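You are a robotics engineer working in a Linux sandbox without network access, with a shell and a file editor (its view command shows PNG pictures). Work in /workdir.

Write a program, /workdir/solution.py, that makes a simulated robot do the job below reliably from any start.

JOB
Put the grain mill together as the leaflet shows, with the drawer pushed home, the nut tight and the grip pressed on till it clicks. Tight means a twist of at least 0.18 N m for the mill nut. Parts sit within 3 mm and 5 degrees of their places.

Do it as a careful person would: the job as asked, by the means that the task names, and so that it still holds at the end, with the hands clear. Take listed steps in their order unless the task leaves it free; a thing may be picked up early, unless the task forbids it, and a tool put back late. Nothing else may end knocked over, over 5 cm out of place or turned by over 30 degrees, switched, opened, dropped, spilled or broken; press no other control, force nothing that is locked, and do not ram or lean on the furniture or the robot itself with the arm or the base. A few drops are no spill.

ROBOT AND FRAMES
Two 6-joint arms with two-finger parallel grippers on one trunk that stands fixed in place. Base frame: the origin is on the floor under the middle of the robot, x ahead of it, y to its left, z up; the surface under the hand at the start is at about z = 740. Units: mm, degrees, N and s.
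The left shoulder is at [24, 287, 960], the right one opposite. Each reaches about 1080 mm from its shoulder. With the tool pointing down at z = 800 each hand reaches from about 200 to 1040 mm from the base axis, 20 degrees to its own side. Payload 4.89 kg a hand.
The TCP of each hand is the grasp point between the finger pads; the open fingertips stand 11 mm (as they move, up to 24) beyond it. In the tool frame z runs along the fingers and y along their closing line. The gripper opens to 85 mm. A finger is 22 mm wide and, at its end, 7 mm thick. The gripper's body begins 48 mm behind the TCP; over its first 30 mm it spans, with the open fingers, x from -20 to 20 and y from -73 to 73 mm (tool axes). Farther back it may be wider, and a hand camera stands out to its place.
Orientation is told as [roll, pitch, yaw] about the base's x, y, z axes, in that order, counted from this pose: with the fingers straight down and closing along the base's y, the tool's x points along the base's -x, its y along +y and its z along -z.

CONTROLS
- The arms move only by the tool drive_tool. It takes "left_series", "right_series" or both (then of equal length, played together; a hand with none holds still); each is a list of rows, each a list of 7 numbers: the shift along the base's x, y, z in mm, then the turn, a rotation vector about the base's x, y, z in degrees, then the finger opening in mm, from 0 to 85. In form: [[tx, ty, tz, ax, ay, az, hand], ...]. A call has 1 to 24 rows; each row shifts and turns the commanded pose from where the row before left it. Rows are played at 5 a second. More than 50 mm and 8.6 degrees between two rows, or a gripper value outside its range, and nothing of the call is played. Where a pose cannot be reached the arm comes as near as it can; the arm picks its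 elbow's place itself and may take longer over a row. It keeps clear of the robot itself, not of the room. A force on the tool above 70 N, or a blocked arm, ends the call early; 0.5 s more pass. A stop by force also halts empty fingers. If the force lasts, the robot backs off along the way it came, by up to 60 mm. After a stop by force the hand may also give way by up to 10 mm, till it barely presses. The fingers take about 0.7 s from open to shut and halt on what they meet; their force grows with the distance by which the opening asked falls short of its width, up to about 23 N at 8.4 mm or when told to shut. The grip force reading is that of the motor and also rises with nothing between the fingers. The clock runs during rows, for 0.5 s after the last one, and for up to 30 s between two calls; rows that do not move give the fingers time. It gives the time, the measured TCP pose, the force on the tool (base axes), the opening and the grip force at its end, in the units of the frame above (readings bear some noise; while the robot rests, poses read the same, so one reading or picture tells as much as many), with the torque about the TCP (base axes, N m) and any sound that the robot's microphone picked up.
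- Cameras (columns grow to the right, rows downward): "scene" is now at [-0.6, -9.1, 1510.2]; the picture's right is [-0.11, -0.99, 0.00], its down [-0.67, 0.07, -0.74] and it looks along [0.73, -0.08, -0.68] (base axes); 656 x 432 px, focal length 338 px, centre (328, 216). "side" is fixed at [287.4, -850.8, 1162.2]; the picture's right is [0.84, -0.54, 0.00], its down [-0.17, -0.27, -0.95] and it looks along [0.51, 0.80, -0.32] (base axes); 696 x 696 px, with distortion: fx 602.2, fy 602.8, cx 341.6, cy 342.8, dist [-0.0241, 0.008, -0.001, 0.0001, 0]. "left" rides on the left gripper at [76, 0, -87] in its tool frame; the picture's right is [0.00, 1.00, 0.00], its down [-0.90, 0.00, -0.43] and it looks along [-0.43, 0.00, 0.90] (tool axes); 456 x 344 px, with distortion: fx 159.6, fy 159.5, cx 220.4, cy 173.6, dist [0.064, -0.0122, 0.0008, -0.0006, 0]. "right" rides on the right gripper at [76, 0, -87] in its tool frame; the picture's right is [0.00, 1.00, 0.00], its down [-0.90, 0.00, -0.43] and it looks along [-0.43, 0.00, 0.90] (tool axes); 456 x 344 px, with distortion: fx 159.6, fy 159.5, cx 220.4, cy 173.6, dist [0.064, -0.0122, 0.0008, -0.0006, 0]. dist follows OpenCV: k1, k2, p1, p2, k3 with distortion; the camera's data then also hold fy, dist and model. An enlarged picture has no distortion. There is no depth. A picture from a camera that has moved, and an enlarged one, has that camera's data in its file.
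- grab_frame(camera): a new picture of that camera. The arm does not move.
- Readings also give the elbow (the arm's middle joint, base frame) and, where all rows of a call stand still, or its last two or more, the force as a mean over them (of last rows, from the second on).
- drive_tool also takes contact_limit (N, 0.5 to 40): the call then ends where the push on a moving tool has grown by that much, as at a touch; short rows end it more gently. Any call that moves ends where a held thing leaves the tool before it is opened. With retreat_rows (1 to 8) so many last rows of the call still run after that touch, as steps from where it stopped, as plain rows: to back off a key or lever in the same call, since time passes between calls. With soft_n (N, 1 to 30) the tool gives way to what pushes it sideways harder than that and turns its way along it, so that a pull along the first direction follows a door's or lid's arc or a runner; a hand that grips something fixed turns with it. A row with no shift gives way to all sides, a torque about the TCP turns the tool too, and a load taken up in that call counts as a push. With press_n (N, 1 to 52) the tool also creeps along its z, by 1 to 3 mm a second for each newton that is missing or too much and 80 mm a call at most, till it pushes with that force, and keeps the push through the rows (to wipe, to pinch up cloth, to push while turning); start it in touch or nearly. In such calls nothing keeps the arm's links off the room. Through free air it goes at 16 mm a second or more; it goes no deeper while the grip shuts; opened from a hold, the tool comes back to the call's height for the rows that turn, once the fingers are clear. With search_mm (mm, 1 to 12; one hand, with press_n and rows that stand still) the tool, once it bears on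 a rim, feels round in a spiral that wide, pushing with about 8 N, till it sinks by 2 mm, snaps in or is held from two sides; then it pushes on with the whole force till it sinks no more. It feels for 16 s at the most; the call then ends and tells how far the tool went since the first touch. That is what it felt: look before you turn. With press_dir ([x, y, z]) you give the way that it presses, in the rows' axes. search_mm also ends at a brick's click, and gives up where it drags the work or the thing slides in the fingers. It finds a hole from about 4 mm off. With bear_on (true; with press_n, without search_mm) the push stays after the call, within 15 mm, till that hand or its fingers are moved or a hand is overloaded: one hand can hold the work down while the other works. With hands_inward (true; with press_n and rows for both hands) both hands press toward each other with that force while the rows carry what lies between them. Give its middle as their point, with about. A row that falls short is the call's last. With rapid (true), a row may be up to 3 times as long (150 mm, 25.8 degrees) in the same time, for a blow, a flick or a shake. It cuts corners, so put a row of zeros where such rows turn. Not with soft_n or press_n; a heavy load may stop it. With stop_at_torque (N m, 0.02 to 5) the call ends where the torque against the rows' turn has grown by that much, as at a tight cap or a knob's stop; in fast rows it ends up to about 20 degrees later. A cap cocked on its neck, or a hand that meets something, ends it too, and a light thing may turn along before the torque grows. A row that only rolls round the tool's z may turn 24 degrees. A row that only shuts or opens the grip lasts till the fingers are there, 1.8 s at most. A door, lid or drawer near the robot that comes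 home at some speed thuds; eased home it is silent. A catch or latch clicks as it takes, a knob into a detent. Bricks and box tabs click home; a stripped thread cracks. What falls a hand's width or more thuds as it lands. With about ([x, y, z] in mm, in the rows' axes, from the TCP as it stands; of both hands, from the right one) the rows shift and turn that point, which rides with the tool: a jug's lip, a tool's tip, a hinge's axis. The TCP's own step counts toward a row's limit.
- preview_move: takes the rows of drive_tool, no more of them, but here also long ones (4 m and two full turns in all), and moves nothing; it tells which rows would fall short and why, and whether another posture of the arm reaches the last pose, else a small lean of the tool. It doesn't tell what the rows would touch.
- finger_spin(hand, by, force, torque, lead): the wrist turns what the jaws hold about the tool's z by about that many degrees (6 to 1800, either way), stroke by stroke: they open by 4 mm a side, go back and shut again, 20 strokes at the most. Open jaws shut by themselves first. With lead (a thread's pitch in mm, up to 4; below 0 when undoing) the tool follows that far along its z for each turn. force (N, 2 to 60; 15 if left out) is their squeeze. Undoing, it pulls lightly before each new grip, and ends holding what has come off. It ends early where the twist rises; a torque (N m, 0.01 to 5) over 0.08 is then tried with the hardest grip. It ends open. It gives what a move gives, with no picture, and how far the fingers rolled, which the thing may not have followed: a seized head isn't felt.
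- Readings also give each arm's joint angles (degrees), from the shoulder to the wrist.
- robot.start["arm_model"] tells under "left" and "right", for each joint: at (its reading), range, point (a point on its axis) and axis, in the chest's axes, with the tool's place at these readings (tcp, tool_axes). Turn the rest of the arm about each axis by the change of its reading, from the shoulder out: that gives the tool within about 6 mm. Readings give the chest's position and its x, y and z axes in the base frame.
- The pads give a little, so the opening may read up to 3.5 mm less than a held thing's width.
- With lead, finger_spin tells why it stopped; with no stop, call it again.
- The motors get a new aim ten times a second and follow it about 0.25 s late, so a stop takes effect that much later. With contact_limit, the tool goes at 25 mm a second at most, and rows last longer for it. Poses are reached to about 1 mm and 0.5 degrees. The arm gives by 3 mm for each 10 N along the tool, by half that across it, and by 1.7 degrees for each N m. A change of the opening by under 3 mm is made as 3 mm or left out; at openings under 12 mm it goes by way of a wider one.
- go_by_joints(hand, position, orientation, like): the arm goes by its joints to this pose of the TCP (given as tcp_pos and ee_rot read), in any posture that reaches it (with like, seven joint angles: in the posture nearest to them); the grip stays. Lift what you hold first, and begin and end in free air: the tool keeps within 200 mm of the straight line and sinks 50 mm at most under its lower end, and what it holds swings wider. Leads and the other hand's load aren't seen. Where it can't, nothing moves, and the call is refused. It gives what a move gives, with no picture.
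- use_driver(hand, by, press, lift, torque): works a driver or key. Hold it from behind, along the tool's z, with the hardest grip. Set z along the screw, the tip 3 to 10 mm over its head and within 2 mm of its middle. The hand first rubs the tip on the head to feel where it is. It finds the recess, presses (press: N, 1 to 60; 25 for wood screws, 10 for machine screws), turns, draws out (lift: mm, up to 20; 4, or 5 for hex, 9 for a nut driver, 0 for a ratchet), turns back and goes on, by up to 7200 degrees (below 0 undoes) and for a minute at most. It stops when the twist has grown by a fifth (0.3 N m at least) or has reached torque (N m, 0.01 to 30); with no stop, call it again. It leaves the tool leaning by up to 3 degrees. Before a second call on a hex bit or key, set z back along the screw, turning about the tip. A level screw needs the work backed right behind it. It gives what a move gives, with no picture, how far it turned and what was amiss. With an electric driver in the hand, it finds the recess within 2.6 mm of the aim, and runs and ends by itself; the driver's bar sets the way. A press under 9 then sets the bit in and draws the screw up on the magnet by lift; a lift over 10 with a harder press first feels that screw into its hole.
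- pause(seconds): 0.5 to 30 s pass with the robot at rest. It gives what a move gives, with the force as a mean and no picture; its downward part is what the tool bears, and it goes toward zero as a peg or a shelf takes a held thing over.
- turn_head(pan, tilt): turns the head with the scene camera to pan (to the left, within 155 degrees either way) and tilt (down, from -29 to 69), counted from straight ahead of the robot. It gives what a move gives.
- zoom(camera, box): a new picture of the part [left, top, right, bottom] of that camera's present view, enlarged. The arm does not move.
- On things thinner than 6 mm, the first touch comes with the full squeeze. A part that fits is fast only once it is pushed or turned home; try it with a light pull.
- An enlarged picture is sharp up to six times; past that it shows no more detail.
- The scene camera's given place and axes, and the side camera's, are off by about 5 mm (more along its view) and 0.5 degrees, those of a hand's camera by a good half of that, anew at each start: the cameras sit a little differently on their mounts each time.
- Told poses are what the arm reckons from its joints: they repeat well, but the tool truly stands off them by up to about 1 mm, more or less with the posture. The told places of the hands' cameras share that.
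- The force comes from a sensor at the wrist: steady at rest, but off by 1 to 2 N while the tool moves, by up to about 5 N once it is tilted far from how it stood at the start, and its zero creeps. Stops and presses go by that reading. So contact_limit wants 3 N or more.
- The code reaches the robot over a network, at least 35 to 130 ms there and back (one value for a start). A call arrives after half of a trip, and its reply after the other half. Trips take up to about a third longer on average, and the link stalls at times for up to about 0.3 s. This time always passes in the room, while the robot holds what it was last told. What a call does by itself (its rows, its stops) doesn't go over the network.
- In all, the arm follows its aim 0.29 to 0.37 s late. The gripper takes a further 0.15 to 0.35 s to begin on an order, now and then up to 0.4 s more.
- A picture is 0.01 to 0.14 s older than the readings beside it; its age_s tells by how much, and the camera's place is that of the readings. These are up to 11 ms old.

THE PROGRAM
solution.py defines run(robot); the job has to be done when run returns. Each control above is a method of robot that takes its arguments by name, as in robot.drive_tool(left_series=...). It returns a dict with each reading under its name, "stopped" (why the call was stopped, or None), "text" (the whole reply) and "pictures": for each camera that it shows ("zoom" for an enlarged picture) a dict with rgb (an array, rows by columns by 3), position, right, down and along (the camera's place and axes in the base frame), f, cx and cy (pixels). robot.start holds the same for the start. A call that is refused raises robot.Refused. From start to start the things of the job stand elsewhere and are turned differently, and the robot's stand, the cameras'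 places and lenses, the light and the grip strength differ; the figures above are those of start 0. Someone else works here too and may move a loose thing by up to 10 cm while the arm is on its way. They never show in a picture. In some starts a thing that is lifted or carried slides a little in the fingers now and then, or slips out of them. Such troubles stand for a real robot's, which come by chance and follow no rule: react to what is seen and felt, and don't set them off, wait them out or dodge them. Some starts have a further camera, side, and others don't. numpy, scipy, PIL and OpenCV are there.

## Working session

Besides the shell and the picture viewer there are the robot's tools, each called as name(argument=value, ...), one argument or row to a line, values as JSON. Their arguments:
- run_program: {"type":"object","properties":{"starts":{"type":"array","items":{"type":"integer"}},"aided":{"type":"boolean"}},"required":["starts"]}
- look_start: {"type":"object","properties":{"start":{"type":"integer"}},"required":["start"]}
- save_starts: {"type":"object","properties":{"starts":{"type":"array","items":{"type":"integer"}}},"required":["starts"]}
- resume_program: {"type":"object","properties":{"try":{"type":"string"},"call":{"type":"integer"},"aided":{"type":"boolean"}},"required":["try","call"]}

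Start 0 reads:
time_s: 0.0
left_tcp_pos: [539.4, 152.6, 1079.8]
left_ee_rot: [0.0, 0.0, -0.1]
left_force: [0.0, 0.0, 0.0]
left_moment: [0.0, 0.0, 0.0]
left_grip_width: 85.2
left_grip_force: 0.1
left_joint angles: [15.1, 6.1, 0.0, 92.8, 98.9, 90.0, 15.0]
left_elbow: [101.9, 401.1, 1383.0]
right_tcp_pos: [476.0, -359.4, 1073.1]
right_ee_rot: [0.0, 0.0, 0.1]
right_force: [0.0, 0.0, 0.0]
right_moment: [0.0, 0.0, 0.0]
right_grip_width: 85.2
right_grip_force: 0.0
right_joint angles: [-10.3, -12.1, 0.0, 111.0, 98.9, 90.0, -10.4]
right_elbow: [-25.9, -396.9, 1376.0]
chest position: [0.0, -0.2, 959.9]
chest axes: [[1.0, 0.0004, 0.0], [-0.0004, 1.0, 0.0], [0.0, 0.0, 1.0]]
head pan, tilt: [-6.1, 42.5]
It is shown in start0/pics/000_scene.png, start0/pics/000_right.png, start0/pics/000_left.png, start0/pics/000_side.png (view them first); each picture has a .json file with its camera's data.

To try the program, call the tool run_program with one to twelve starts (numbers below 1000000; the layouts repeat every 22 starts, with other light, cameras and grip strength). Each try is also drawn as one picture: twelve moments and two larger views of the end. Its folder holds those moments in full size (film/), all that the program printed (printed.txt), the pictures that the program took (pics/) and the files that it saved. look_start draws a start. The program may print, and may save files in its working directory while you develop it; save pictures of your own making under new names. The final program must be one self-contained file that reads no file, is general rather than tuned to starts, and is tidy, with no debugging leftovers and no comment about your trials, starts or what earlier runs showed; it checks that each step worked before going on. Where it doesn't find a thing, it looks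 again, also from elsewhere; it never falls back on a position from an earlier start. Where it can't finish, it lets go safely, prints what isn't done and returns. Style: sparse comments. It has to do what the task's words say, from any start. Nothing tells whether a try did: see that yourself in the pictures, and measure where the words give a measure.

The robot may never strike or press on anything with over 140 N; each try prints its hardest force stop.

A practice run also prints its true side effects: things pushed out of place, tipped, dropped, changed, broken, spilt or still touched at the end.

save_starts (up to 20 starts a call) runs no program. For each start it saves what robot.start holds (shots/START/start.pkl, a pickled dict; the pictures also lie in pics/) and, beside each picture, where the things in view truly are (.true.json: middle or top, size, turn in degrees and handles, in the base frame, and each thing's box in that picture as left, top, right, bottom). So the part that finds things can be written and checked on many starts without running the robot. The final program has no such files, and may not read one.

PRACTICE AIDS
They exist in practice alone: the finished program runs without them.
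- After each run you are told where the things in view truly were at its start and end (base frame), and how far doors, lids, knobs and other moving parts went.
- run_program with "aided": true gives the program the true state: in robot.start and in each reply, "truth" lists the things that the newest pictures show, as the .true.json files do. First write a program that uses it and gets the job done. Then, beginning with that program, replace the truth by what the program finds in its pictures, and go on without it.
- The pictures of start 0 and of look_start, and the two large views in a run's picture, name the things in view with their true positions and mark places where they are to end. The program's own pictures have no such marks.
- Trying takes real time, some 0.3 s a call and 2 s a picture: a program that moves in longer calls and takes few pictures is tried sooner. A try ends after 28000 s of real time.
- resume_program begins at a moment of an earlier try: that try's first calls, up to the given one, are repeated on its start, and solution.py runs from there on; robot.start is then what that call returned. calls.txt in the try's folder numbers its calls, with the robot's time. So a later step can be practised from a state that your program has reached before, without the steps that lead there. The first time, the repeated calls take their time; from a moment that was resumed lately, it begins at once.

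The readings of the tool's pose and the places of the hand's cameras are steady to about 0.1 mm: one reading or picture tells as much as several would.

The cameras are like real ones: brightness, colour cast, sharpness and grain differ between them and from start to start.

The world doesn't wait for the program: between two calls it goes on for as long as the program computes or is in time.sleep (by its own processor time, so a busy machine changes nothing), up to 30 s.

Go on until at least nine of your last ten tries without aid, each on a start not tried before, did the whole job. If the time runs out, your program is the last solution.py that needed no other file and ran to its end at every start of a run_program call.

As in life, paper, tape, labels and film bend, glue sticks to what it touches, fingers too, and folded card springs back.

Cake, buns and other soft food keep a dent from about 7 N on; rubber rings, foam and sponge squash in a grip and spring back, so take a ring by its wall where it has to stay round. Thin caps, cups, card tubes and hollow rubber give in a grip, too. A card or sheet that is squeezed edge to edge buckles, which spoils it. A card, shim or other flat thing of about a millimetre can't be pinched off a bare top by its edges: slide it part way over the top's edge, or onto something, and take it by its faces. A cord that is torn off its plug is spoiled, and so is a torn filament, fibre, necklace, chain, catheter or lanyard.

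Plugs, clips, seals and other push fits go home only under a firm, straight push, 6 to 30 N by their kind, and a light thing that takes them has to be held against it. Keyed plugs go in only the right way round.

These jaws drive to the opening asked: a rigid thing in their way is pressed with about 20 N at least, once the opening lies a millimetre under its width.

```bash
cd /workdir; ls -laR . | head -50; nproc; free -g; python3 -c "import numpy, scipy, cv2, PIL; print(numpy.__version__, scipy.__version__, cv2.__version__, PIL.__version__)"; python3 --version; pip list 2>/dev/null
```

```text
.:
total 16
drwxr-xr-x  4 agent agent 4096 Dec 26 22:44 .
drwxr-xr-x 22 root  root  4096 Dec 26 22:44 ..
drwxr-xr-x  2 agent agent 4096 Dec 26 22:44 pics
drwxr-xr-x  3 agent agent 4096 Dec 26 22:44 start0

./pics:
total 8
drwxr-xr-x 2 agent agent 4096 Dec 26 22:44 .
drwxr-xr-x 4 agent agent 4096 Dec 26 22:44 ..

./start0:
total 12
drwxr-xr-x 3 agent agent 4096 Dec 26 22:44 .
drwxr-xr-x 4 agent agent 4096 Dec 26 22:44 ..
drwxr-xr-x 2 agent agent 4096 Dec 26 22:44 pics

./start0/pics:
total 1436
drwxr-xr-x 2 agent agent   4096 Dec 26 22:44 .
drwxr-xr-x 3 agent agent   4096 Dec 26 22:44 ..
-rw-r--r-- 1 agent agent    269 Jan  1  1970 000_left.json
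-rw-r--r-- 1 agent agent 237032 Jan  1  1970 000_left.png
-rw-r--r-- 1 agent agent    271 Jan  1  1970 000_right.json
-rw-r--r-- 1 agent agent 226435 Jan  1  1970 000_right.png
-rw-r--r-- 1 agent agent    192 Jan  1  1970 000_scene.json
-rw-r--r-- 1 agent agent 390172 Jan  1  1970 000_scene.png
-rw-r--r-- 1 agent agent    270 Jan  1  1970 000_side.json
-rw-r--r-- 1 agent agent 583859 Jan  1  1970 000_side.png
2
               total        used        free      shared  buff/cache   available
Mem:               3           0           3           0           0           3
Swap:              0           0           0
2.3.5 1.16.1 4.12.0 12.3.0
Python 3.13.15
```

View /workdir/start0/pics/000_scene.png

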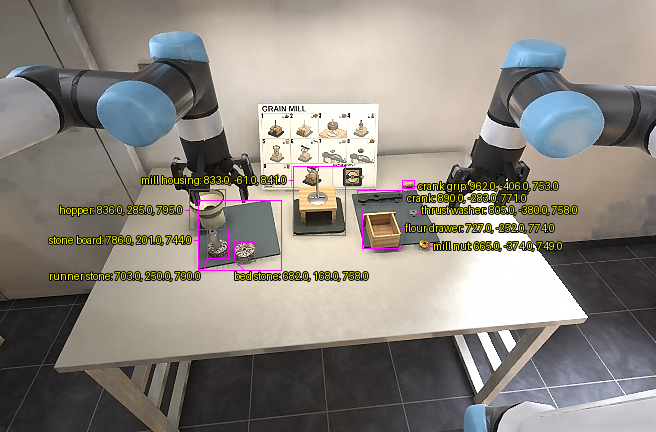

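View /workdir/start0/pics/000_side.png

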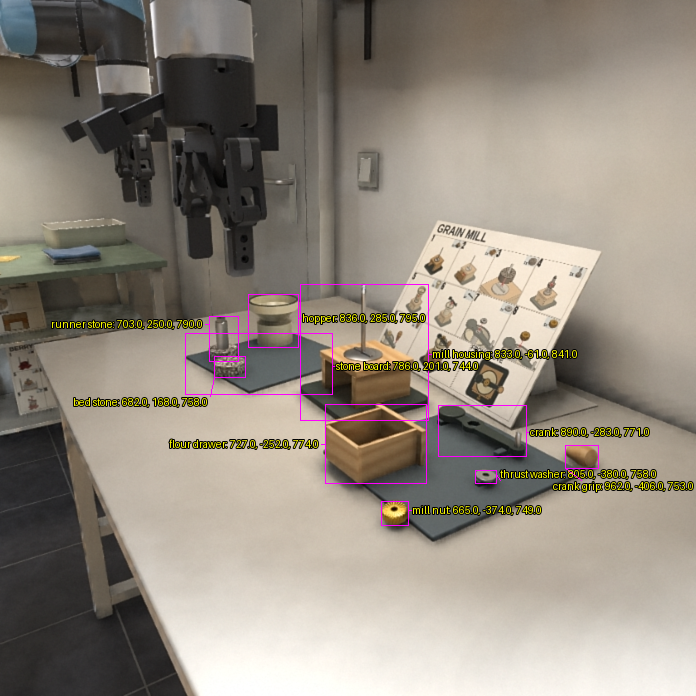

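View /workdir/start0/pics/000_left.png

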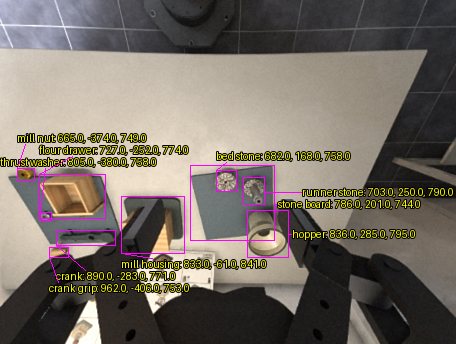

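View /workdir/start0/pics/000_right.png

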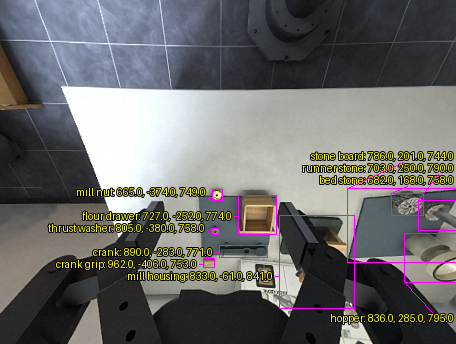

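save_starts(
  starts=[0,1,2,3,4,5,6,7,8,9,10],
)

```text
shots/0: start.pkl, pics/000_scene.true.json, pics/000_right.true.json, pics/000_left.true.json, pics/000_side.true.json
shots/1: start.pkl, pics/000_scene.true.json, pics/000_right.true.json, pics/000_left.true.json, pics/000_side.true.json
shots/2: start.pkl, pics/000_scene.true.json, pics/000_right.true.json, pics/000_left.true.json, pics/000_side.true.json
shots/3: start.pkl, pics/000_scene.true.json, pics/000_right.true.json, pics/000_left.true.json, pics/000_side.true.json
shots/4: start.pkl, pics/000_scene.true.json, pics/000_right.true.json, pics/000_left.true.json, pics/000_side.true.json
shots/5: start.pkl, pics/000_scene.true.json, pics/000_right.true.json, pics/000_left.true.json, pics/000_side.true.json
shots/6: start.pkl, pics/000_scene.true.json, pics/000_right.true.json, pics/000_left.true.json, pics/000_side.true.json
shots/7: start.pkl, pics/000_scene.true.json, pics/000_right.true.json, pics/000_left.true.json, pics/000_side.true.json
shots/8: start.pkl, pics/000_scene.true.json, pics/000_right.true.json, pics/000_left.true.json, pics/000_side.true.json
shots/9: start.pkl, pics/000_scene.true.json, pics/000_right.true.json, pics/000_left.true.json, pics/000_side.true.json
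shots/10: start.pkl, pics/000_scene.true.json, pics/000_right.true.json, pics/000_left.true.json, pics/000_side.true.json
```

```bash
cd /workdir; cat > solution.py <<'EOF'
import numpy as np, pickle
def run(robot):
    print({k:v for k,v in robot.start.items() if k not in('pictures',)})
    r=robot.zoom(camera="scene", box=[250,95,390,200])
    print(r.keys(), r['text'])
    print({k:v for k,v in r['pictures']['zoom'].items() if k!='rgb'}, r['pictures']['zoom']['rgb'].shape)
    robot.zoom(camera="scene", box=[255,105,322,150])
    robot.zoom(camera="scene", box=[315,105,382,150])
    robot.zoom(camera="scene", box=[255,135,322,180])
    robot.zoom(camera="scene", box=[315,135,382,195])
    robot.zoom(camera="scene", box=[180,180,290,275])
    robot.zoom(camera="scene", box=[280,160,360,245])
    robot.zoom(camera="scene", box=[345,170,445,260])
    robot.zoom(camera="side", box=[380,215,610,435])
    robot.zoom(camera="side", box=[290,275,440,425])
    robot.zoom(camera="side", box=[190,280,320,400])
    robot.zoom(camera="side", box=[420,390,610,510])
    robot.zoom(camera="side", box=[310,390,450,540])
EOF
```

```text
(no output)
```

run_program(
  starts=[0],
  aided=true,
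)

```text
start 0: the program ran to its end; ended at 2 s after 13 calls; force stops 0; side effects: none; picture: runs/002_start0/film.png
truly, at the start (base frame, mm): mill housing middle [833.0, -61.0, 841.0], turned -92.0 degrees; bed stone middle [682.0, 168.0, 758.0], turned 96.0 degrees; runner stone middle [703.0, 250.0, 790.0], turned -82.0 degrees; hopper middle [836.0, 285.0, 795.0], turned 40.0 degrees; crank middle [890.0, -283.0, 771.0], turned -90.0 degrees; thrust washer middle [805.0, -380.0, 758.0], turned -90.0 degrees; flour drawer middle [727.0, -252.0, 774.0], turned 91.0 degrees; crank grip middle [962.0, -406.0, 753.0], turned -11.0 degrees; mill nut middle [665.0, -374.0, 749.0], turned 105.0 degrees; stone board middle [786.0, 201.0, 744.0], turned -82.0 degrees
truly, at the end (base frame, mm): mill housing middle [833.0, -61.0, 841.0], turned -92.0 degrees; bed stone middle [682.0, 168.0, 758.0], turned 96.0 degrees; runner stone middle [703.0, 250.0, 790.0], turned -82.0 degrees; hopper middle [836.0, 285.0, 795.0], turned 40.0 degrees; crank middle [890.0, -283.0, 771.0], turned -90.0 degrees; thrust washer middle [805.0, -380.0, 758.0], turned -90.0 degrees; flour drawer middle [727.0, -252.0, 774.0], turned 91.0 degrees; crank grip middle [962.0, -406.0, 753.0], turned -11.0 degrees; mill nut middle [665.0, -374.0, 749.0], turned 105.0 degrees; stone board middle [786.0, 201.0, 744.0], turned -82.0 degrees
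[805.0, -380.0, 758.0], 'size': [26.0, 26.0, 4.0], 'yaw': -90.0, 'tilt': 0, 'foot_top_z': [756.0, 760.0]}, {'name': 'flour drawer', 'centre': [727.0, -252.0, 774.0], 'size': [104.0, 122.0, 53.0], 'yaw': 91.0, 'tilt': 0, 'foot_top_z': [748.0, 801.0]}, {'name': 'crank grip', 'centre': [962.0, -406.0, 753.0], 'size': [30.0, 30.0, 41.0], 'yaw': -11.0, 'tilt': 78, 'foot_top_z': [731.0, 775.0]}, {'name': 'mill nut', 'centre': [665.0, -374.0, 749.0], 'size': [30.0, 30.0, 16.0], 'yaw': 105.0, 'tilt': 10, 'foot_top_z': [738.0, 760.0]}, {'name': 'stone board', 'centre': [786.0, 201.0, 744.0], 'size': [240.0, 260.0, 8.0], 'yaw': -82.0, 'tilt': 0, 'foot_top_z': [740.0, 748.0]}], 'arm_model': {'left': {'at': [15.08, 6.14, 0.0, 92.77, 98.88, 90.02, 15.0], 'range': [[-170.0, 170.0], [-95.0, 112.0], [0.0, 0.0], [2.0, 164.0], [-66.0, 273.0], [-170.0, 170.0], [-175.0, 175.0]], 'point': [[60.0, 420.0, 0.0], [24.1, 286.7, 0.0], [24.1, 286.7, 0.0], [102.0, 401.4, 422.6], [476.0, 300.7, 361.9], [442.9, 178.0, 361.9], [539.5, 152.1, 261.8]], 'axis': [[0.0, 0.0, -1.0], [0.2601, 0.9656, 0.0], [0.0, 0.0, 0.0], [0.2601, 0.9656, 0.0], [-0.2601, -0.9656, 0.0], [0.9656, -0.2601, -0.0005], [0.0003, -0.0004, 1.0]], 'slides': [False, False, False, False, False, False, False], 'tcp': [539.4, 152.1, 119.8], 'tool_axes': [[-1.0, 0.0013, 0.0004], [0.0013, 1.0, 0.0004], [-0.0003, 0.0004, -1.0]]}, 'right': {'at': [-10.34, -12.11, 0.0, 110.99, 98.88, 90.0, -10.38], 'range': [[-170.0, 170.0], [-95.0, 112.0], [0.0, 0.0], [2.0, 164.0], [-66.0, 273.0], [-170.0, 170.0], [-175.0, 175.0]], 'point': [[60.0, -420.0, 0.0], [84.8, -284.2, 0.0], [84.8, -284.2, 0.0], [-26.5, -397.1, 415.5], [354.6, -466.6, 355.0], [377.3, -341.7, 355.0], [475.7, -359.6, 255.0]], 'axis': [[0.0, 0.0, 1.0], [0.1794, 0.9838, 0.0], [0.0, 0.0, 0.0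], [0.1794, 0.9838, 0.0], [-0.1794, -0.9838, 0.0], [-0.9838, 0.1794, -0.0001], [0.0001, 0.0001, -1.0]], 'slides': [False, False, False, False, False, False, False], 'tcp': [475.7, -359.6, 113.0], 'tool_axes': [[-1.0, -0.0009, -0.0001], [-0.0009, 1.0, 0.0001], [0.0001, 0.0001, -1.0]]}}}
dict_keys(['stopped', 'text', '4.11 times; it has an f, cx and cy of its own', 'truth', 'pictures']) 4.11 times; it has an f, cx and cy of its own
{'position': array([-6.0000e-01, -9.1000e+00,  1.5102e+03]), 'right': array([-0.1064, -0.9943,  0.    ]), 'down': array([-0.6719,  0.0719, -0.7371]), 'along': array([ 0.7329, -0.0785, -0.6758]), 'f': 1391.9, 'cx': 360.9, 'cy': 497.8, 'age_s': 0.02} (432, 656, 3)
```

```bash
cd /workdir; ls -R runs/002_start0 shots/0; cat runs/002_start0/calls.txt; cat shots/0/pics/000_scene.true.json; echo; head -c 3000 runs/002_start0/printed.txt
```

```text
runs/002_start0:
calls.txt
film
film.png
pics
printed.txt
solution.py

runs/002_start0/film:
00_0s.png
01_0s.png
02_0s.png
03_0s.png
04_0s.png
05_0s.png
06_2s.png
07_2s.png
08_2s.png
09_2s.png
10_2s.png
11_2s.png

runs/002_start0/pics:
000_left.json
000_left.png
000_right.json
000_right.png
000_scene.json
000_scene.png
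000_side.json
000_side.png
001_zoom.json
001_zoom.png
002_zoom.json
002_zoom.png
003_zoom.json
003_zoom.png
004_zoom.json
004_zoom.png
005_zoom.json
005_zoom.png
006_zoom.json
006_zoom.png
007_zoom.json
007_zoom.png
008_zoom.json
008_zoom.png
009_zoom.json
009_zoom.png
010_zoom.json
010_zoom.png
011_zoom.json
011_zoom.png
012_zoom.json
012_zoom.png
013_zoom.json
013_zoom.png

shots/0:
pics
start.pkl

shots/0/pics:
000_left.json
000_left.png
000_left.true.json
000_right.json
000_right.png
000_right.true.json
000_scene.json
000_scene.png
000_scene.true.json
000_side.json
000_side.png
000_side.true.json
1 0.1 s zoom
2 0.2 s zoom
3 0.3 s zoom
4 0.5 s zoom
5 0.6 s zoom
6 0.7 s zoom
7 0.8 s zoom
8 1.0 s zoom
9 1.1 s zoom
10 1.2 s zoom
11 1.4 s zoom
12 1.5 s zoom
13 1.6 s zoom
{"time_s": 0.0, "things": [{"name": "mill housing", "centre": [833.0, -61.0, 841.0], "size": [170.0, 170.0, 203.0], "yaw": -92.0, "tilt": 0, "foot_top_z": [740.0, 943.0], "box": [293, 166, 345, 235]}, {"name": "bed stone", "centre": [682.0, 168.0, 758.0], "size": [58.0, 58.0, 20.0], "yaw": 96.0, "tilt": 0, "foot_top_z": [748.0, 768.0], "box": [234, 242, 255, 261]}, {"name": "runner stone", "centre": [703.0, 250.0, 790.0], "size": [58.0, 58.0, 83.0], "yaw": -82.0, "tilt": 0, "foot_top_z": [748.0, 831.0], "box": [207, 229, 228, 258]}, {"name": "hopper", "centre": [836.0, 285.0, 795.0], "size": [106.0, 106.0, 94.0], "yaw": 40.0, "tilt": 0, "foot_top_z": [748.0, 842.0], "box": [189, 189, 225, 229]}, {"name": "crank", "centre": [890.0, -283.0, 771.0], "size": [165.0, 42.0, 30.0], "yaw": -90.0, "tilt": 0, "foot_top_z": [756.0, 786.0], "box": [357, 190, 403, 203]}, {"name": "thrust washer", "centre": [805.0, -380.0, 758.0], "size": [26.0, 26.0, 4.0], "yaw": -90.0, "tilt": 0, "foot_top_z": [756.0, 760.0], "box":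 [409, 209, 417, 215]}, {"name": "flour drawer", "centre": [727.0, -252.0, 774.0], "size": [104.0, 122.0, 53.0], "yaw": 91.0, "tilt": 0, "foot_top_z": [748.0, 801.0], "box": [362, 211, 401, 248]}, {"name": "crank grip", "centre": [962.0, -406.0, 753.0], "size": [30.0, 30.0, 41.0], "yaw": -11.0, "tilt": 78, "foot_top_z": [731.0, 775.0], "box": [402, 180, 414, 188]}, {"name": "mill nut", "centre": [665.0, -374.0, 749.0], "size": [30.0, 30.0, 16.0], "yaw": 105.0, "tilt": 10, "foot_top_z": [738.0, 760.0], "box": [419, 239, 429, 249]}, {"name": "stone board", "centre": [786.0, 201.0, 744.0], "size": [240.0, 260.0, 8.0], "yaw": -82.0, "tilt": 0, "foot_top_z": [740.0, 748.0], "box": [198, 200, 281, 270]}]}
{'stopped': None, 'text': 'time_s: 0.0\nleft_tcp_pos: [539.4, 152.6, 1079.8]\nleft_ee_rot: [0.0, 0.0, -0.1]\nleft_force: [0.0, 0.0, 0.0]\nleft_moment: [0.0, 0.0, 0.0]\nleft_grip_width: 85.2\nleft_grip_force: 0.1\nleft_joint angles: [15.1, 6.1, 0.0, 92.8, 98.9, 90.0, 15.0]\nleft_elbow: [101.9, 401.1, 1383.0]\nright_tcp_pos: [476.0, -359.4, 1073.1]\nright_ee_rot: [0.0, 0.0, 0.1]\nright_force: [0.0, 0.0, 0.0]\nright_moment: [0.0, 0.0, 0.0]\nright_grip_width: 85.2\nright_grip_force: 0.0\nright_joint angles: [-10.3, -12.1, 0.0, 111.0, 98.9, 90.0, -10.4]\nright_elbow: [-25.9, -396.9, 1376.0]\nchest position: [0.0, -0.2, 959.9]\nchest axes: [[1.0, 0.0004, 0.0], [-0.0004, 1.0, 0.0], [0.0, 0.0, 1.0]]\nhead pan, tilt: [-6.1, 42.5]', 'time_s': 0.0, 'left_tcp_pos': [539.4, 152.6, 1079.8], 'left_ee_rot': [0.0, 0.0, -0.1], 'left_force': [0.0, 0.0, 0.0], 'left_moment': [0.0, 0.0, 0.0], 'left_grip_width': 85.2, 'left_grip_force': 0.1, 'left_joint angles': [15.1, 6.1, 0.0, 92.8, 98.9, 90.0, 15.0], 'left_elbow': [101.9, 401.1, 1383.0], 'right_tcp_pos': [476.0, -359.4, 1073.1], 'right_ee_rot':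 [0.0, 0.0, 0.1], 'right_force': [0.0, 0.0, 0.0], 'right_moment': [0.0, 0.0, 0.0], 'right_grip_width': 85.2, 'right_grip_force': 0.0, 'right_joint angles': [-10.3, -12.1, 0.0, 111.0, 98.9, 90.0, -10.4], 'right_elbow': [-25.9, -396.9, 1376.0], 'chest position': [0.0, -0.2, 959.9], 'chest axes': [[1.0, 0.0004, 0.0], [-0.0004, 1.0, 0.0], [0.0, 0.0, 1.0]], 'head pan, tilt': [-6.1, 42.5], 'truth': [{'name': 'mill housing', 'centre': [833.0, -61.0, 841.0], 'size': [170.0, 170.0, 203.0], 'yaw': -92.0, 'tilt': 0, 'foot_top_z': [740.0, 943.0]}, {'name': 'bed stone', 'centre': [682.0, 168.0, 758.0], 'size': [58.0, 58.0, 20.0], 'yaw': 96.0, 'tilt': 0, 'foot_top_z': [748.0, 768.0]}, {'name': 'runner stone', 'centre': [703.0, 250.0, 790.0], 'size': [58.0, 58.0, 83.0], 'yaw': -82.0, 'tilt': 0, 'foot_top_z': [748.0, 831.0]}, {'name': 'hopper', 'centre': [836.0, 285.0, 795.0], 'size': [106.0, 106.0, 94.0], 'yaw': 40.0, 'tilt': 0, 'foot_top_z': [748.0, 842.0]}, {'name': 'crank', 'centre': [890.0, -283.0, 771.0], 'size': [165.0, 42.0, 30.0], 'yaw': -90.0, 'tilt': 0, 'foot_top_z': [756.0, 786.0]}, {'name': 'thrust washer', 'centre': [805.0, -380.0, 758.0], 'size': [26.0, 26.0, 4.0], 'yaw': -90.0, 'tilt': 0, 'foot_top_z': [756.0, 760.0]}, {'name': 'flour drawer', 'centre': [727.0, -252.0, 774.0], 'size': [104.0, 122.0, 53.0], 'yaw': 91.0, 'tilt': 0, 'foot_top_z': [748.0, 801.0]}, {'name': 'crank grip', 'centre': [962.0, -406.0, 753.0], 'size': [30.0, 30.0, 41.0], 'yaw': -11.0, 'tilt': 78, 'foot_top_z': [731.0, 775.0]}, {'name': 'mill nut', 'centre': [665.0, -374.0, 749.0], 'size': [30.0, 30.0, 16.0], 'yaw': 105.0, 'tilt': 10, 'foot_top_z': [738.0, 760.0]}, {'name': 'stone board', 'centre': [786.0, 201.0, 744.0], 'size': [240.0, 260.0, 8.0], 'yaw': -82.0, 'tilt': 0, 'foot_top_z': [740.0, 748.0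]}], 'arm_model': {'left': {'at': [15.08, 6.14, 0.0, 92.77, 98.88, 90.02, 15.0], 'range': [[-170.0, 170.0]
```

View /workdir/runs/002_start0/pics/001_zoom.png

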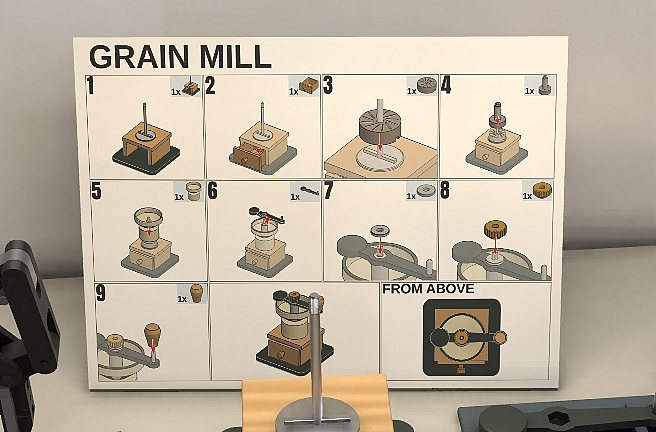

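View /workdir/runs/002_start0/pics/009_zoom.png

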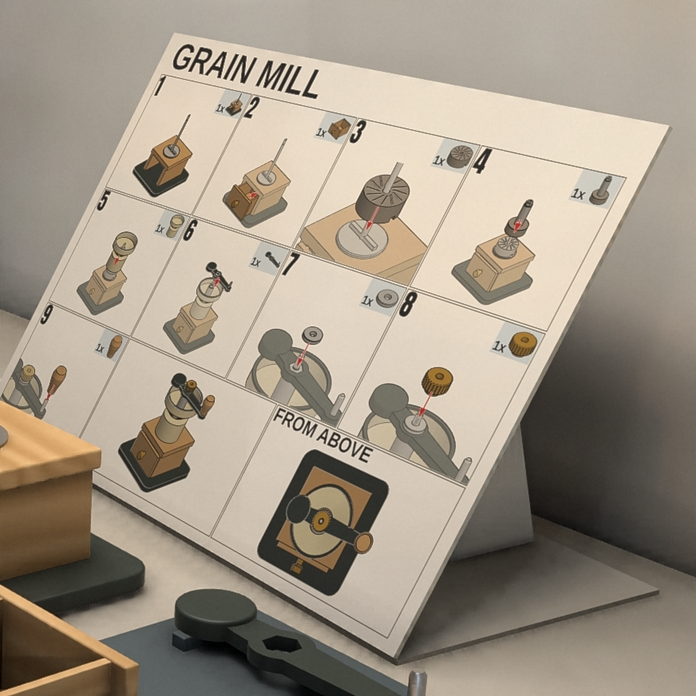

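View /workdir/runs/002_start0/pics/010_zoom.png

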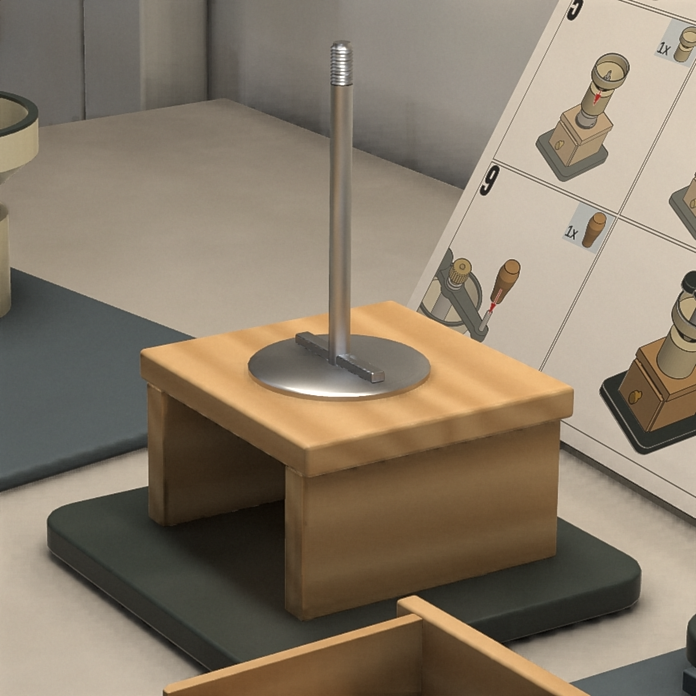

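View /workdir/runs/002_start0/pics/011_zoom.png

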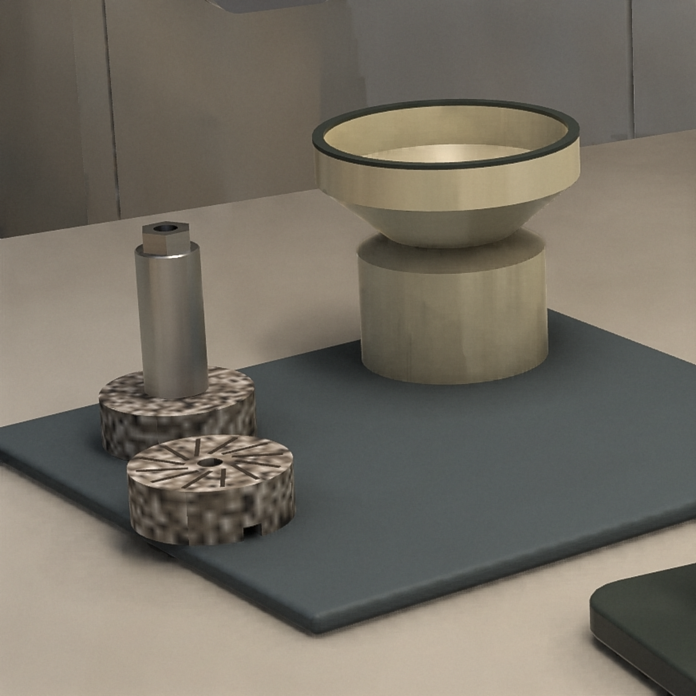

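View /workdir/runs/002_start0/pics/012_zoom.png

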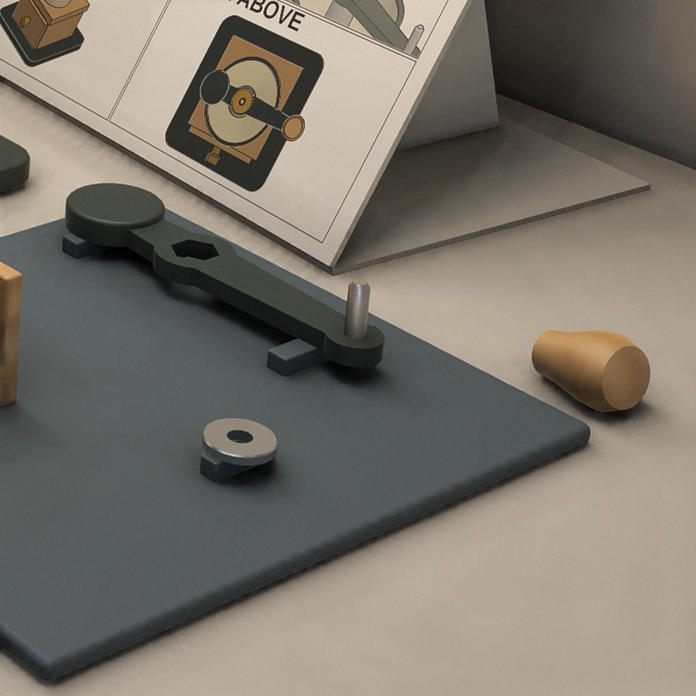

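View /workdir/runs/002_start0/pics/013_zoom.png

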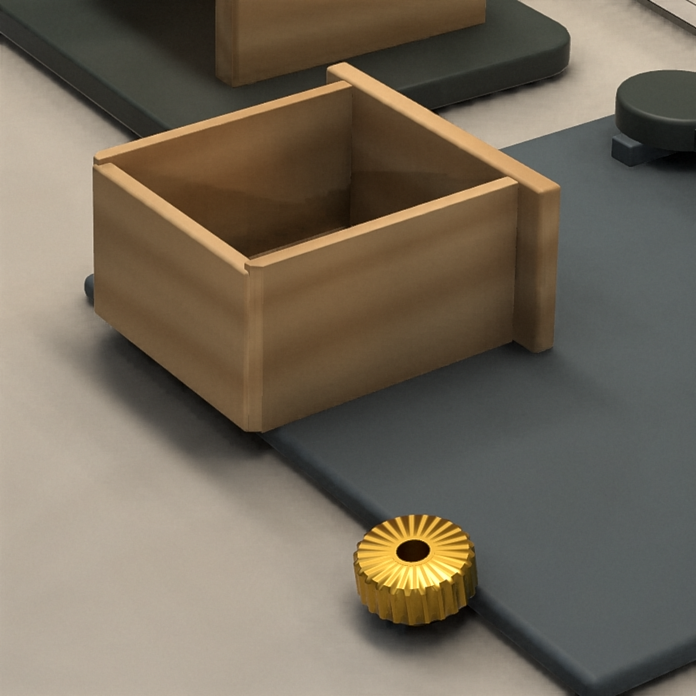

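```bash
cd /workdir; cat > show_truth.py <<'EOF'
import json,sys,glob,pickle
for s in map(int,sys.argv[1:]):
    T={}
    for f in glob.glob(f'shots/{s}/pics/*.true.json'):
        for t in json.load(open(f))['things']: T[t['name']]=t
    st=pickle.load(open(f'shots/{s}/start.pkl','rb'))
    print('start',s,list(st['pictures']),st['left_tcp_pos'],st['right_tcp_pos'],st['chest position'],st['head pan, tilt'], st['pictures']['scene']['f'], st['pictures']['left']['f'])
    for n in sorted(T):
        t=T[n]; print('   %-14s'%n,t['centre'],t['size'],t['yaw'],t['tilt'],t['foot_top_z'],{k:v for k,v in t.items() if k not in('name','centre','size','yaw','tilt','foot_top_z','box')})
EOF
python3 show_truth.py 0 1 2 3 4 5 6 7 8 9 10
python3 - <<'EOF'
from PIL import Image
ims=[Image.open(f'/workdir/shots/{s}/pics/000_scene.png') for s in range(1,11)]
W,H=ims[0].size
for k in range(2):
    M=Image.new('RGB',(W*2,H*3))
    for i,im in enumerate(ims[k*6:k*6+6]): M.paste(im,((i%2)*W,(i//2)*H))
    M.save(f'/workdir/pics/scenes{k}.png')
EOF
```

```text
start 0 ['scene', 'right', 'left', 'side'] [539.4, 152.6, 1079.8] [476.0, -359.4, 1073.1] [0.0, -0.2, 959.9] [-6.1, 42.5] 338.3 159.6
   bed stone      [682.0, 168.0, 758.0] [58.0, 58.0, 20.0] 96.0 0 [748.0, 768.0] {}
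   crank          [890.0, -283.0, 771.0] [165.0, 42.0, 30.0] -90.0 0 [756.0, 786.0] {}
   crank grip     [962.0, -406.0, 753.0] [30.0, 30.0, 41.0] -11.0 78 [731.0, 775.0] {}
   flour drawer   [727.0, -252.0, 774.0] [104.0, 122.0, 53.0] 91.0 0 [748.0, 801.0] {}
   hopper         [836.0, 285.0, 795.0] [106.0, 106.0, 94.0] 40.0 0 [748.0, 842.0] {}
   mill housing   [833.0, -61.0, 841.0] [170.0, 170.0, 203.0] -92.0 0 [740.0, 943.0] {}
   mill nut       [665.0, -374.0, 749.0] [30.0, 30.0, 16.0] 105.0 10 [738.0, 760.0] {}
   runner stone   [703.0, 250.0, 790.0] [58.0, 58.0, 83.0] -82.0 0 [748.0, 831.0] {}
   stone board    [786.0, 201.0, 744.0] [240.0, 260.0, 8.0] -82.0 0 [740.0, 748.0] {}
   thrust washer  [805.0, -380.0, 758.0] [26.0, 26.0, 4.0] -90.0 0 [756.0, 760.0] {}
start 1 ['scene', 'right', 'left', 'side'] [675.8, 265.7, 1006.6] [546.7, -307.0, 1074.7] [0.1, 0.0, 960.0] [5.3, 41.9] 318.4 159.6
   bed stone      [666.0, 217.0, 758.0] [58.0, 58.0, 20.0] -115.0 0 [748.0, 768.0] {}
   crank          [933.0, -292.0, 763.0] [165.0, 42.0, 30.0] 167.0 0 [748.0, 778.0] {}
   crank board    [820.0, -212.0, 748.0] [240.0, 260.0, 16.0] -93.0 0 [740.0, 756.0] {}
   crank grip     [836.0, -129.0, 761.0] [30.0, 30.0, 41.0] 30.0 77 [742.0, 781.0] {}
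   flour drawer   [700.0, -171.0, 774.0] [104.0, 122.0, 53.0] -1.0 0 [748.0, 801.0] {}
   hopper         [814.0, 225.0, 795.0] [106.0, 106.0, 94.0] -6.0 0 [748.0, 842.0] {}
   mill housing   [825.0, 35.0, 841.0] [170.0, 170.0, 203.0] -83.0 0 [740.0, 943.0] {}
   mill nut       [653.0, -272.0, 748.0] [30.0, 30.0, 16.0] 2.0 0 [740.0, 756.0] {}
   runner stone   [713.0, 345.0, 790.0] [58.0, 58.0, 83.0] -92.0 0 [748.0, 831.0] {}
   stone board    [786.0, 283.0, 744.0] [240.0, 260.0, 8.0] -92.0 0 [740.0, 748.0] {}
   thrust washer  [817.0, -282.0, 758.0] [26.0, 26.0, 4.0] -93.0 0 [756.0, 760.0] {}
start 2 ['scene', 'right', 'left', 'side'] [690.7, 413.8, 1066.4] [621.9, -160.9, 1034.5] [-0.2, -0.2, 960.1] [20.3, 44.0] 308.3 159.6
   bed stone      [726.0, 350.0, 758.0] [58.0, 58.0, 20.0] -155.0 0 [748.0, 768.0] {}
   crank          [922.0, -77.0, 771.0] [165.0, 42.0, 30.0] -90.0 0 [756.0, 786.0] {}
   crank board    [837.0, -104.0, 748.0] [240.0, 260.0, 16.0] -90.0 0 [740.0, 756.0] {}
   crank grip     [976.0, -301.0, 753.0] [30.0, 30.0, 41.0] -141.0 78 [731.0, 775.0] {}
   flour drawer   [770.0, -48.0, 774.0] [104.0, 122.0, 53.0] 156.0 0 [748.0, 801.0] {}
   hopper         [919.0, 372.0, 795.0] [106.0, 106.0, 94.0] -112.0 0 [748.0, 842.0] {}
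   mill housing   [798.0, 135.0, 841.0] [170.0, 170.0, 203.0] 87.0 0 [740.0, 943.0] {}
   mill nut       [719.0, -174.0, 756.0] [30.0, 30.0, 16.0] -74.0 0 [748.0, 764.0] {}
   runner stone   [780.0, 430.0, 790.0] [58.0, 58.0, 83.0] -90.0 0 [748.0, 831.0] {}
   stone board    [855.0, 370.0, 744.0] [240.0, 260.0, 8.0] -90.0 0 [740.0, 748.0] {}
   thrust washer  [837.0, -174.0, 758.0] [26.0, 26.0, 4.0] -90.0 0 [756.0, 760.0] {}
start 3 ['scene', 'right', 'left', 'side'] [544.8, 132.1, 1073.1] [633.9, -373.6, 1052.3] [-0.1, 0.0, 960.0] [-11.9, 41.0] 252.6 159.6
   bed stone      [794.0, 154.0, 758.0] [58.0, 58.0, 20.0] 11.0 0 [748.0, 768.0] {}
   crank          [990.0, -283.0, 771.0] [165.0, 42.0, 30.0] -90.0 0 [756.0, 786.0] {}
   crank board    [905.0, -310.0, 748.0] [240.0, 260.0, 16.0] -90.0 0 [740.0, 756.0] {}
   crank grip     [890.0, -205.0, 761.0] [30.0, 30.0, 41.0] -178.0 77 [742.0, 781.0] {}
   flour drawer   [785.0, -251.0, 774.0] [104.0, 122.0, 53.0] 84.0 0 [748.0, 801.0] {}
   hopper         [954.0, 250.0, 795.0] [106.0, 106.0, 94.0] 31.0 0 [748.0, 842.0] {}
   mill housing   [885.0, -72.0, 841.0] [170.0, 170.0, 203.0] 80.0 0 [740.0, 943.0] {}
   mill nut       [799.0, -385.0, 756.0] [30.0, 30.0, 16.0] -36.0 0 [748.0, 764.0] {}
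   runner stone   [826.0, 235.0, 790.0] [58.0, 58.0, 83.0] -79.0 0 [748.0, 831.0] {}
   thrust washer  [905.0, -380.0, 758.0] [26.0, 26.0, 4.0] -90.0 0 [756.0, 760.0] {}
start 4 ['scene', 'right', 'left', 'side'] [536.6, 162.3, 1100.6] [713.6, -357.3, 1027.6] [-0.2, 0.1, 959.9] [0.5, 39.7] 256.7 159.6
   bed stone      [717.0, 183.0, 758.0] [58.0, 58.0, 20.0] 161.0 0 [748.0, 768.0] {}
   crank          [940.0, -233.0, 771.0] [165.0, 42.0, 30.0] -90.0 0 [756.0, 786.0] {}
   crank board    [855.0, -260.0, 748.0] [240.0, 260.0, 16.0] -90.0 0 [740.0, 756.0] {}
   crank grip     [978.0, -365.0, 761.0] [30.0, 30.0, 41.0] -76.0 78 [739.0, 783.0] {}
   flour drawer   [825.0, -207.0, 774.0] [104.0, 122.0, 53.0] -128.0 0 [748.0, 801.0] {}
   hopper         [912.0, 223.0, 795.0] [106.0, 106.0, 94.0] -11.0 0 [748.0, 842.0] {}
   mill housing   [864.0, -2.0, 841.0] [170.0, 170.0, 203.0] -89.0 0 [740.0, 943.0] {}
   mill nut       [737.0, -334.0, 756.0] [30.0, 30.0, 16.0] 15.0 0 [748.0, 764.0] {}
   runner stone   [768.0, 313.0, 790.0] [58.0, 58.0, 83.0] -96.0 0 [748.0, 831.0] {}
   thrust washer  [855.0, -330.0, 758.0] [26.0, 26.0, 4.0] -90.0 0 [756.0, 760.0] {}
start 5 ['scene', 'right', 'left', 'side'] [591.8, 208.9, 1103.0] [588.2, -310.2, 1011.6] [0.0, -0.0, 960.0] [-1.3, 42.1] 287.2 159.6
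   bed stone      [829.0, 125.0, 758.0] [58.0, 58.0, 20.0] -148.0 0 [748.0, 768.0] {}
   crank          [944.0, -216.0, 771.0] [165.0, 42.0, 30.0] -91.0 0 [756.0, 786.0] {}
   crank board    [853.0, -255.0, 748.0] [240.0, 260.0, 16.0] -95.0 0 [740.0, 756.0] {}
   crank grip     [914.0, -365.0, 761.0] [30.0, 30.0, 41.0] -128.0 77 [742.0, 781.0] {}
   flour drawer   [746.0, -209.0, 774.0] [104.0, 122.0, 53.0] 20.0 0 [748.0, 801.0] {}
   hopper         [939.0, 296.0, 795.0] [106.0, 106.0, 94.0] 65.0 0 [748.0, 842.0] {}
   mill housing   [884.0, -20.0, 841.0] [170.0, 170.0, 203.0] -90.0 0 [740.0, 943.0] {}
   mill nut       [772.0, -318.0, 756.0] [30.0, 30.0, 16.0] -95.0 0 [748.0, 764.0] {}
   runner stone   [780.0, 287.0, 790.0] [58.0, 58.0, 83.0] -90.0 0 [748.0, 831.0] {}
   stone board    [855.0, 227.0, 744.0] [240.0, 260.0, 8.0] -90.0 0 [740.0, 748.0] {}
   thrust washer  [847.0, -324.0, 758.0] [26.0, 26.0, 4.0] -95.0 0 [756.0, 760.0] {}
start 6 ['scene', 'right', 'left', 'side'] [526.0, 193.5, 1027.3] [585.0, -277.1, 1034.7] [0.1, -0.0, 959.9] [3.6, 41.1] 311.6 159.6
   bed stone      [717.0, 117.0, 758.0] [58.0, 58.0, 20.0] -9.0 0 [748.0, 768.0] {}
   crank          [929.0, -228.0, 771.0] [165.0, 42.0, 30.0] 95.0 0 [756.0, 786.0] {}
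   crank board    [855.0, -260.0, 748.0] [240.0, 260.0, 16.0] -90.0 0 [740.0, 756.0] {}
   crank grip     [926.0, -450.0, 753.0] [30.0, 30.0, 41.0] 17.0 78 [731.0, 775.0] {}
   flour drawer   [803.0, -215.0, 774.0] [104.0, 122.0, 53.0] -90.0 0 [748.0, 801.0] {}
   hopper         [899.0, 241.0, 795.0] [106.0, 106.0, 94.0] 93.0 0 [748.0, 842.0] {}
   mill housing   [848.0, -37.0, 841.0] [170.0, 170.0, 203.0] -88.0 0 [740.0, 943.0] {}
   mill nut       [741.0, -305.0, 756.0] [30.0, 30.0, 16.0] 102.0 0 [748.0, 764.0] {}
   runner stone   [762.0, 282.0, 790.0] [58.0, 58.0, 83.0] -88.0 0 [748.0, 831.0] {}
   stone board    [839.0, 225.0, 744.0] [240.0, 260.0, 8.0] -88.0 0 [740.0, 748.0] {}
   thrust washer  [855.0, -330.0, 758.0] [26.0, 26.0, 4.0] -90.0 0 [756.0, 760.0] {}
start 7 ['scene', 'right', 'left', 'side'] [635.1, 213.4, 1049.4] [627.7, -194.9, 1021.5] [0.1, 0.0, 960.0] [5.0, 41.5] 298.8 159.6
   bed stone      [793.0, 221.0, 758.0] [58.0, 58.0, 20.0] -106.0 0 [748.0, 768.0] {}
   crank          [890.0, -133.0, 771.0] [165.0, 42.0, 30.0] -90.0 0 [756.0, 786.0] {}
   crank board    [805.0, -160.0, 748.0] [240.0, 260.0, 16.0] -90.0 0 [740.0, 756.0] {}
   crank grip     [816.0, -64.0, 761.0] [30.0, 30.0, 41.0] 130.0 77 [742.0, 781.0] {}
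   flour drawer   [722.0, -117.0, 774.0] [104.0, 122.0, 53.0] 11.0 0 [748.0, 801.0] {}
   hopper         [864.0, 353.0, 795.0] [106.0, 106.0, 94.0] -49.0 0 [748.0, 842.0] {}
   mill housing   [795.0, 75.0, 841.0] [170.0, 170.0, 203.0] -93.0 0 [740.0, 943.0] {}
   mill nut       [654.0, -233.0, 748.0] [30.0, 30.0, 16.0] -35.0 0 [740.0, 756.0] {}
   runner stone   [726.0, 383.0, 790.0] [58.0, 58.0, 83.0] -90.0 0 [748.0, 831.0] {}
   stone board    [800.0, 323.0, 744.0] [240.0, 260.0, 8.0] -90.0 0 [740.0, 748.0] {}
   thrust washer  [805.0, -230.0, 758.0] [26.0, 26.0, 4.0] -90.0 0 [756.0, 760.0] {}
start 8 ['scene', 'right', 'left', 'side'] [544.1, 135.1, 1015.4] [576.6, -245.7, 1052.7] [-0.0, -0.1, 960.2] [0.4, 40.7] 285.8 159.6
   bed stone      [776.0, 218.0, 758.0] [58.0, 58.0, 20.0] -99.0 0 [748.0, 768.0] {}
   crank          [923.0, -241.0, 771.0] [165.0, 42.0, 30.0] 102.0 0 [756.0, 786.0] {}
   crank board    [855.0, -260.0, 748.0] [240.0, 260.0, 16.0] -90.0 0 [740.0, 756.0] {}
   crank grip     [882.0, -450.0, 753.0] [30.0, 30.0, 41.0] 69.0 78 [731.0, 775.0] {}
   flour drawer   [725.0, -219.0, 774.0] [104.0, 122.0, 53.0] -165.0 0 [748.0, 801.0] {}
   hopper         [941.0, 277.0, 795.0] [106.0, 106.0, 94.0] -102.0 0 [748.0, 842.0] {}
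   mill housing   [861.0, -8.0, 841.0] [170.0, 170.0, 203.0] -94.0 0 [740.0, 943.0] {}
   mill nut       [826.0, -281.0, 756.0] [30.0, 30.0, 16.0] 71.0 0 [748.0, 764.0] {}
   runner stone   [761.0, 303.0, 790.0] [58.0, 58.0, 83.0] -78.0 0 [748.0, 831.0] {}
   stone board    [847.0, 260.0, 744.0] [240.0, 260.0, 8.0] -78.0 0 [740.0, 748.0] {}
   thrust washer  [855.0, -330.0, 758.0] [26.0, 26.0, 4.0] -90.0 0 [756.0, 760.0] {}
start 9 ['scene', 'right', 'left', 'side'] [539.1, 153.5, 1085.3] [629.3, -343.5, 1058.2] [0.1, -0.1, 959.9] [4.1, 44.2] 274.1 159.6
   bed stone      [825.0, 134.0, 758.0] [58.0, 58.0, 20.0] 161.0 0 [748.0, 768.0] {}
   crank          [840.0, -233.0, 771.0] [165.0, 42.0, 30.0] -90.0 0 [756.0, 786.0] {}
   crank board    [755.0, -260.0, 748.0] [240.0, 260.0, 16.0] -90.0 0 [740.0, 756.0] {}
   crank grip     [930.0, -408.0, 753.0] [30.0, 30.0, 41.0] 159.0 78 [731.0, 775.0] {}
   flour drawer   [682.0, -222.0, 774.0] [104.0, 122.0, 53.0] -45.0 0 [748.0, 801.0] {}
   hopper         [821.0, 283.0, 795.0] [106.0, 106.0, 94.0] -87.0 0 [748.0, 842.0] {}
   mill housing   [770.0, -21.0, 841.0] [170.0, 170.0, 203.0] -78.0 0 [740.0, 943.0] {}
   mill nut       [680.0, -330.0, 756.0] [30.0, 30.0, 16.0] -90.0 0 [748.0, 764.0] {}
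   runner stone   [649.0, 295.0, 790.0] [58.0, 58.0, 83.0] -94.0 0 [748.0, 831.0] {}
   stone board    [720.0, 230.0, 744.0] [240.0, 260.0, 8.0] -94.0 0 [740.0, 748.0] {}
   thrust washer  [755.0, -330.0, 758.0] [26.0, 26.0, 4.0] -90.0 0 [756.0, 760.0] {}
start 10 ['scene', 'right', 'left', 'side'] [651.8, 190.3, 1025.6] [595.7, -321.5, 1019.7] [0.0, -0.0, 960.1] [0.6, 41.2] 329.9 159.6
   bed stone      [747.0, 252.0, 758.0] [58.0, 58.0, 20.0] -177.0 0 [748.0, 768.0] {}
   crank          [955.0, -188.0, 770.0] [165.0, 42.0, 30.0] 118.0 20 [744.0, 796.0] {}
   crank board    [855.0, -210.0, 748.0] [240.0, 260.0, 16.0] -90.0 0 [740.0, 756.0] {}
   crank grip     [951.0, -315.0, 761.0] [30.0, 30.0, 41.0] -20.0 77 [742.0, 781.0] {}
   flour drawer   [803.0, -165.0, 774.0] [104.0, 122.0, 53.0] -90.0 0 [748.0, 801.0] {}
   hopper         [895.0, 279.0, 795.0] [106.0, 106.0, 94.0] 99.0 0 [748.0, 842.0] {}
   mill housing   [790.0, 22.0, 841.0] [170.0, 170.0, 203.0] 95.0 0 [740.0, 943.0] {}
   mill nut       [776.0, -268.0, 756.0] [30.0, 30.0, 16.0] 12.0 0 [748.0, 764.0] {}
   runner stone   [738.0, 330.0, 790.0] [58.0, 58.0, 83.0] -83.0 0 [748.0, 831.0] {}
   stone board    [819.0, 280.0, 744.0] [240.0, 260.0, 8.0] -83.0 0 [740.0, 748.0] {}
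   thrust washer  [855.0, -280.0, 758.0] [26.0, 26.0, 4.0] -90.0 0 [756.0, 760.0] {}
```

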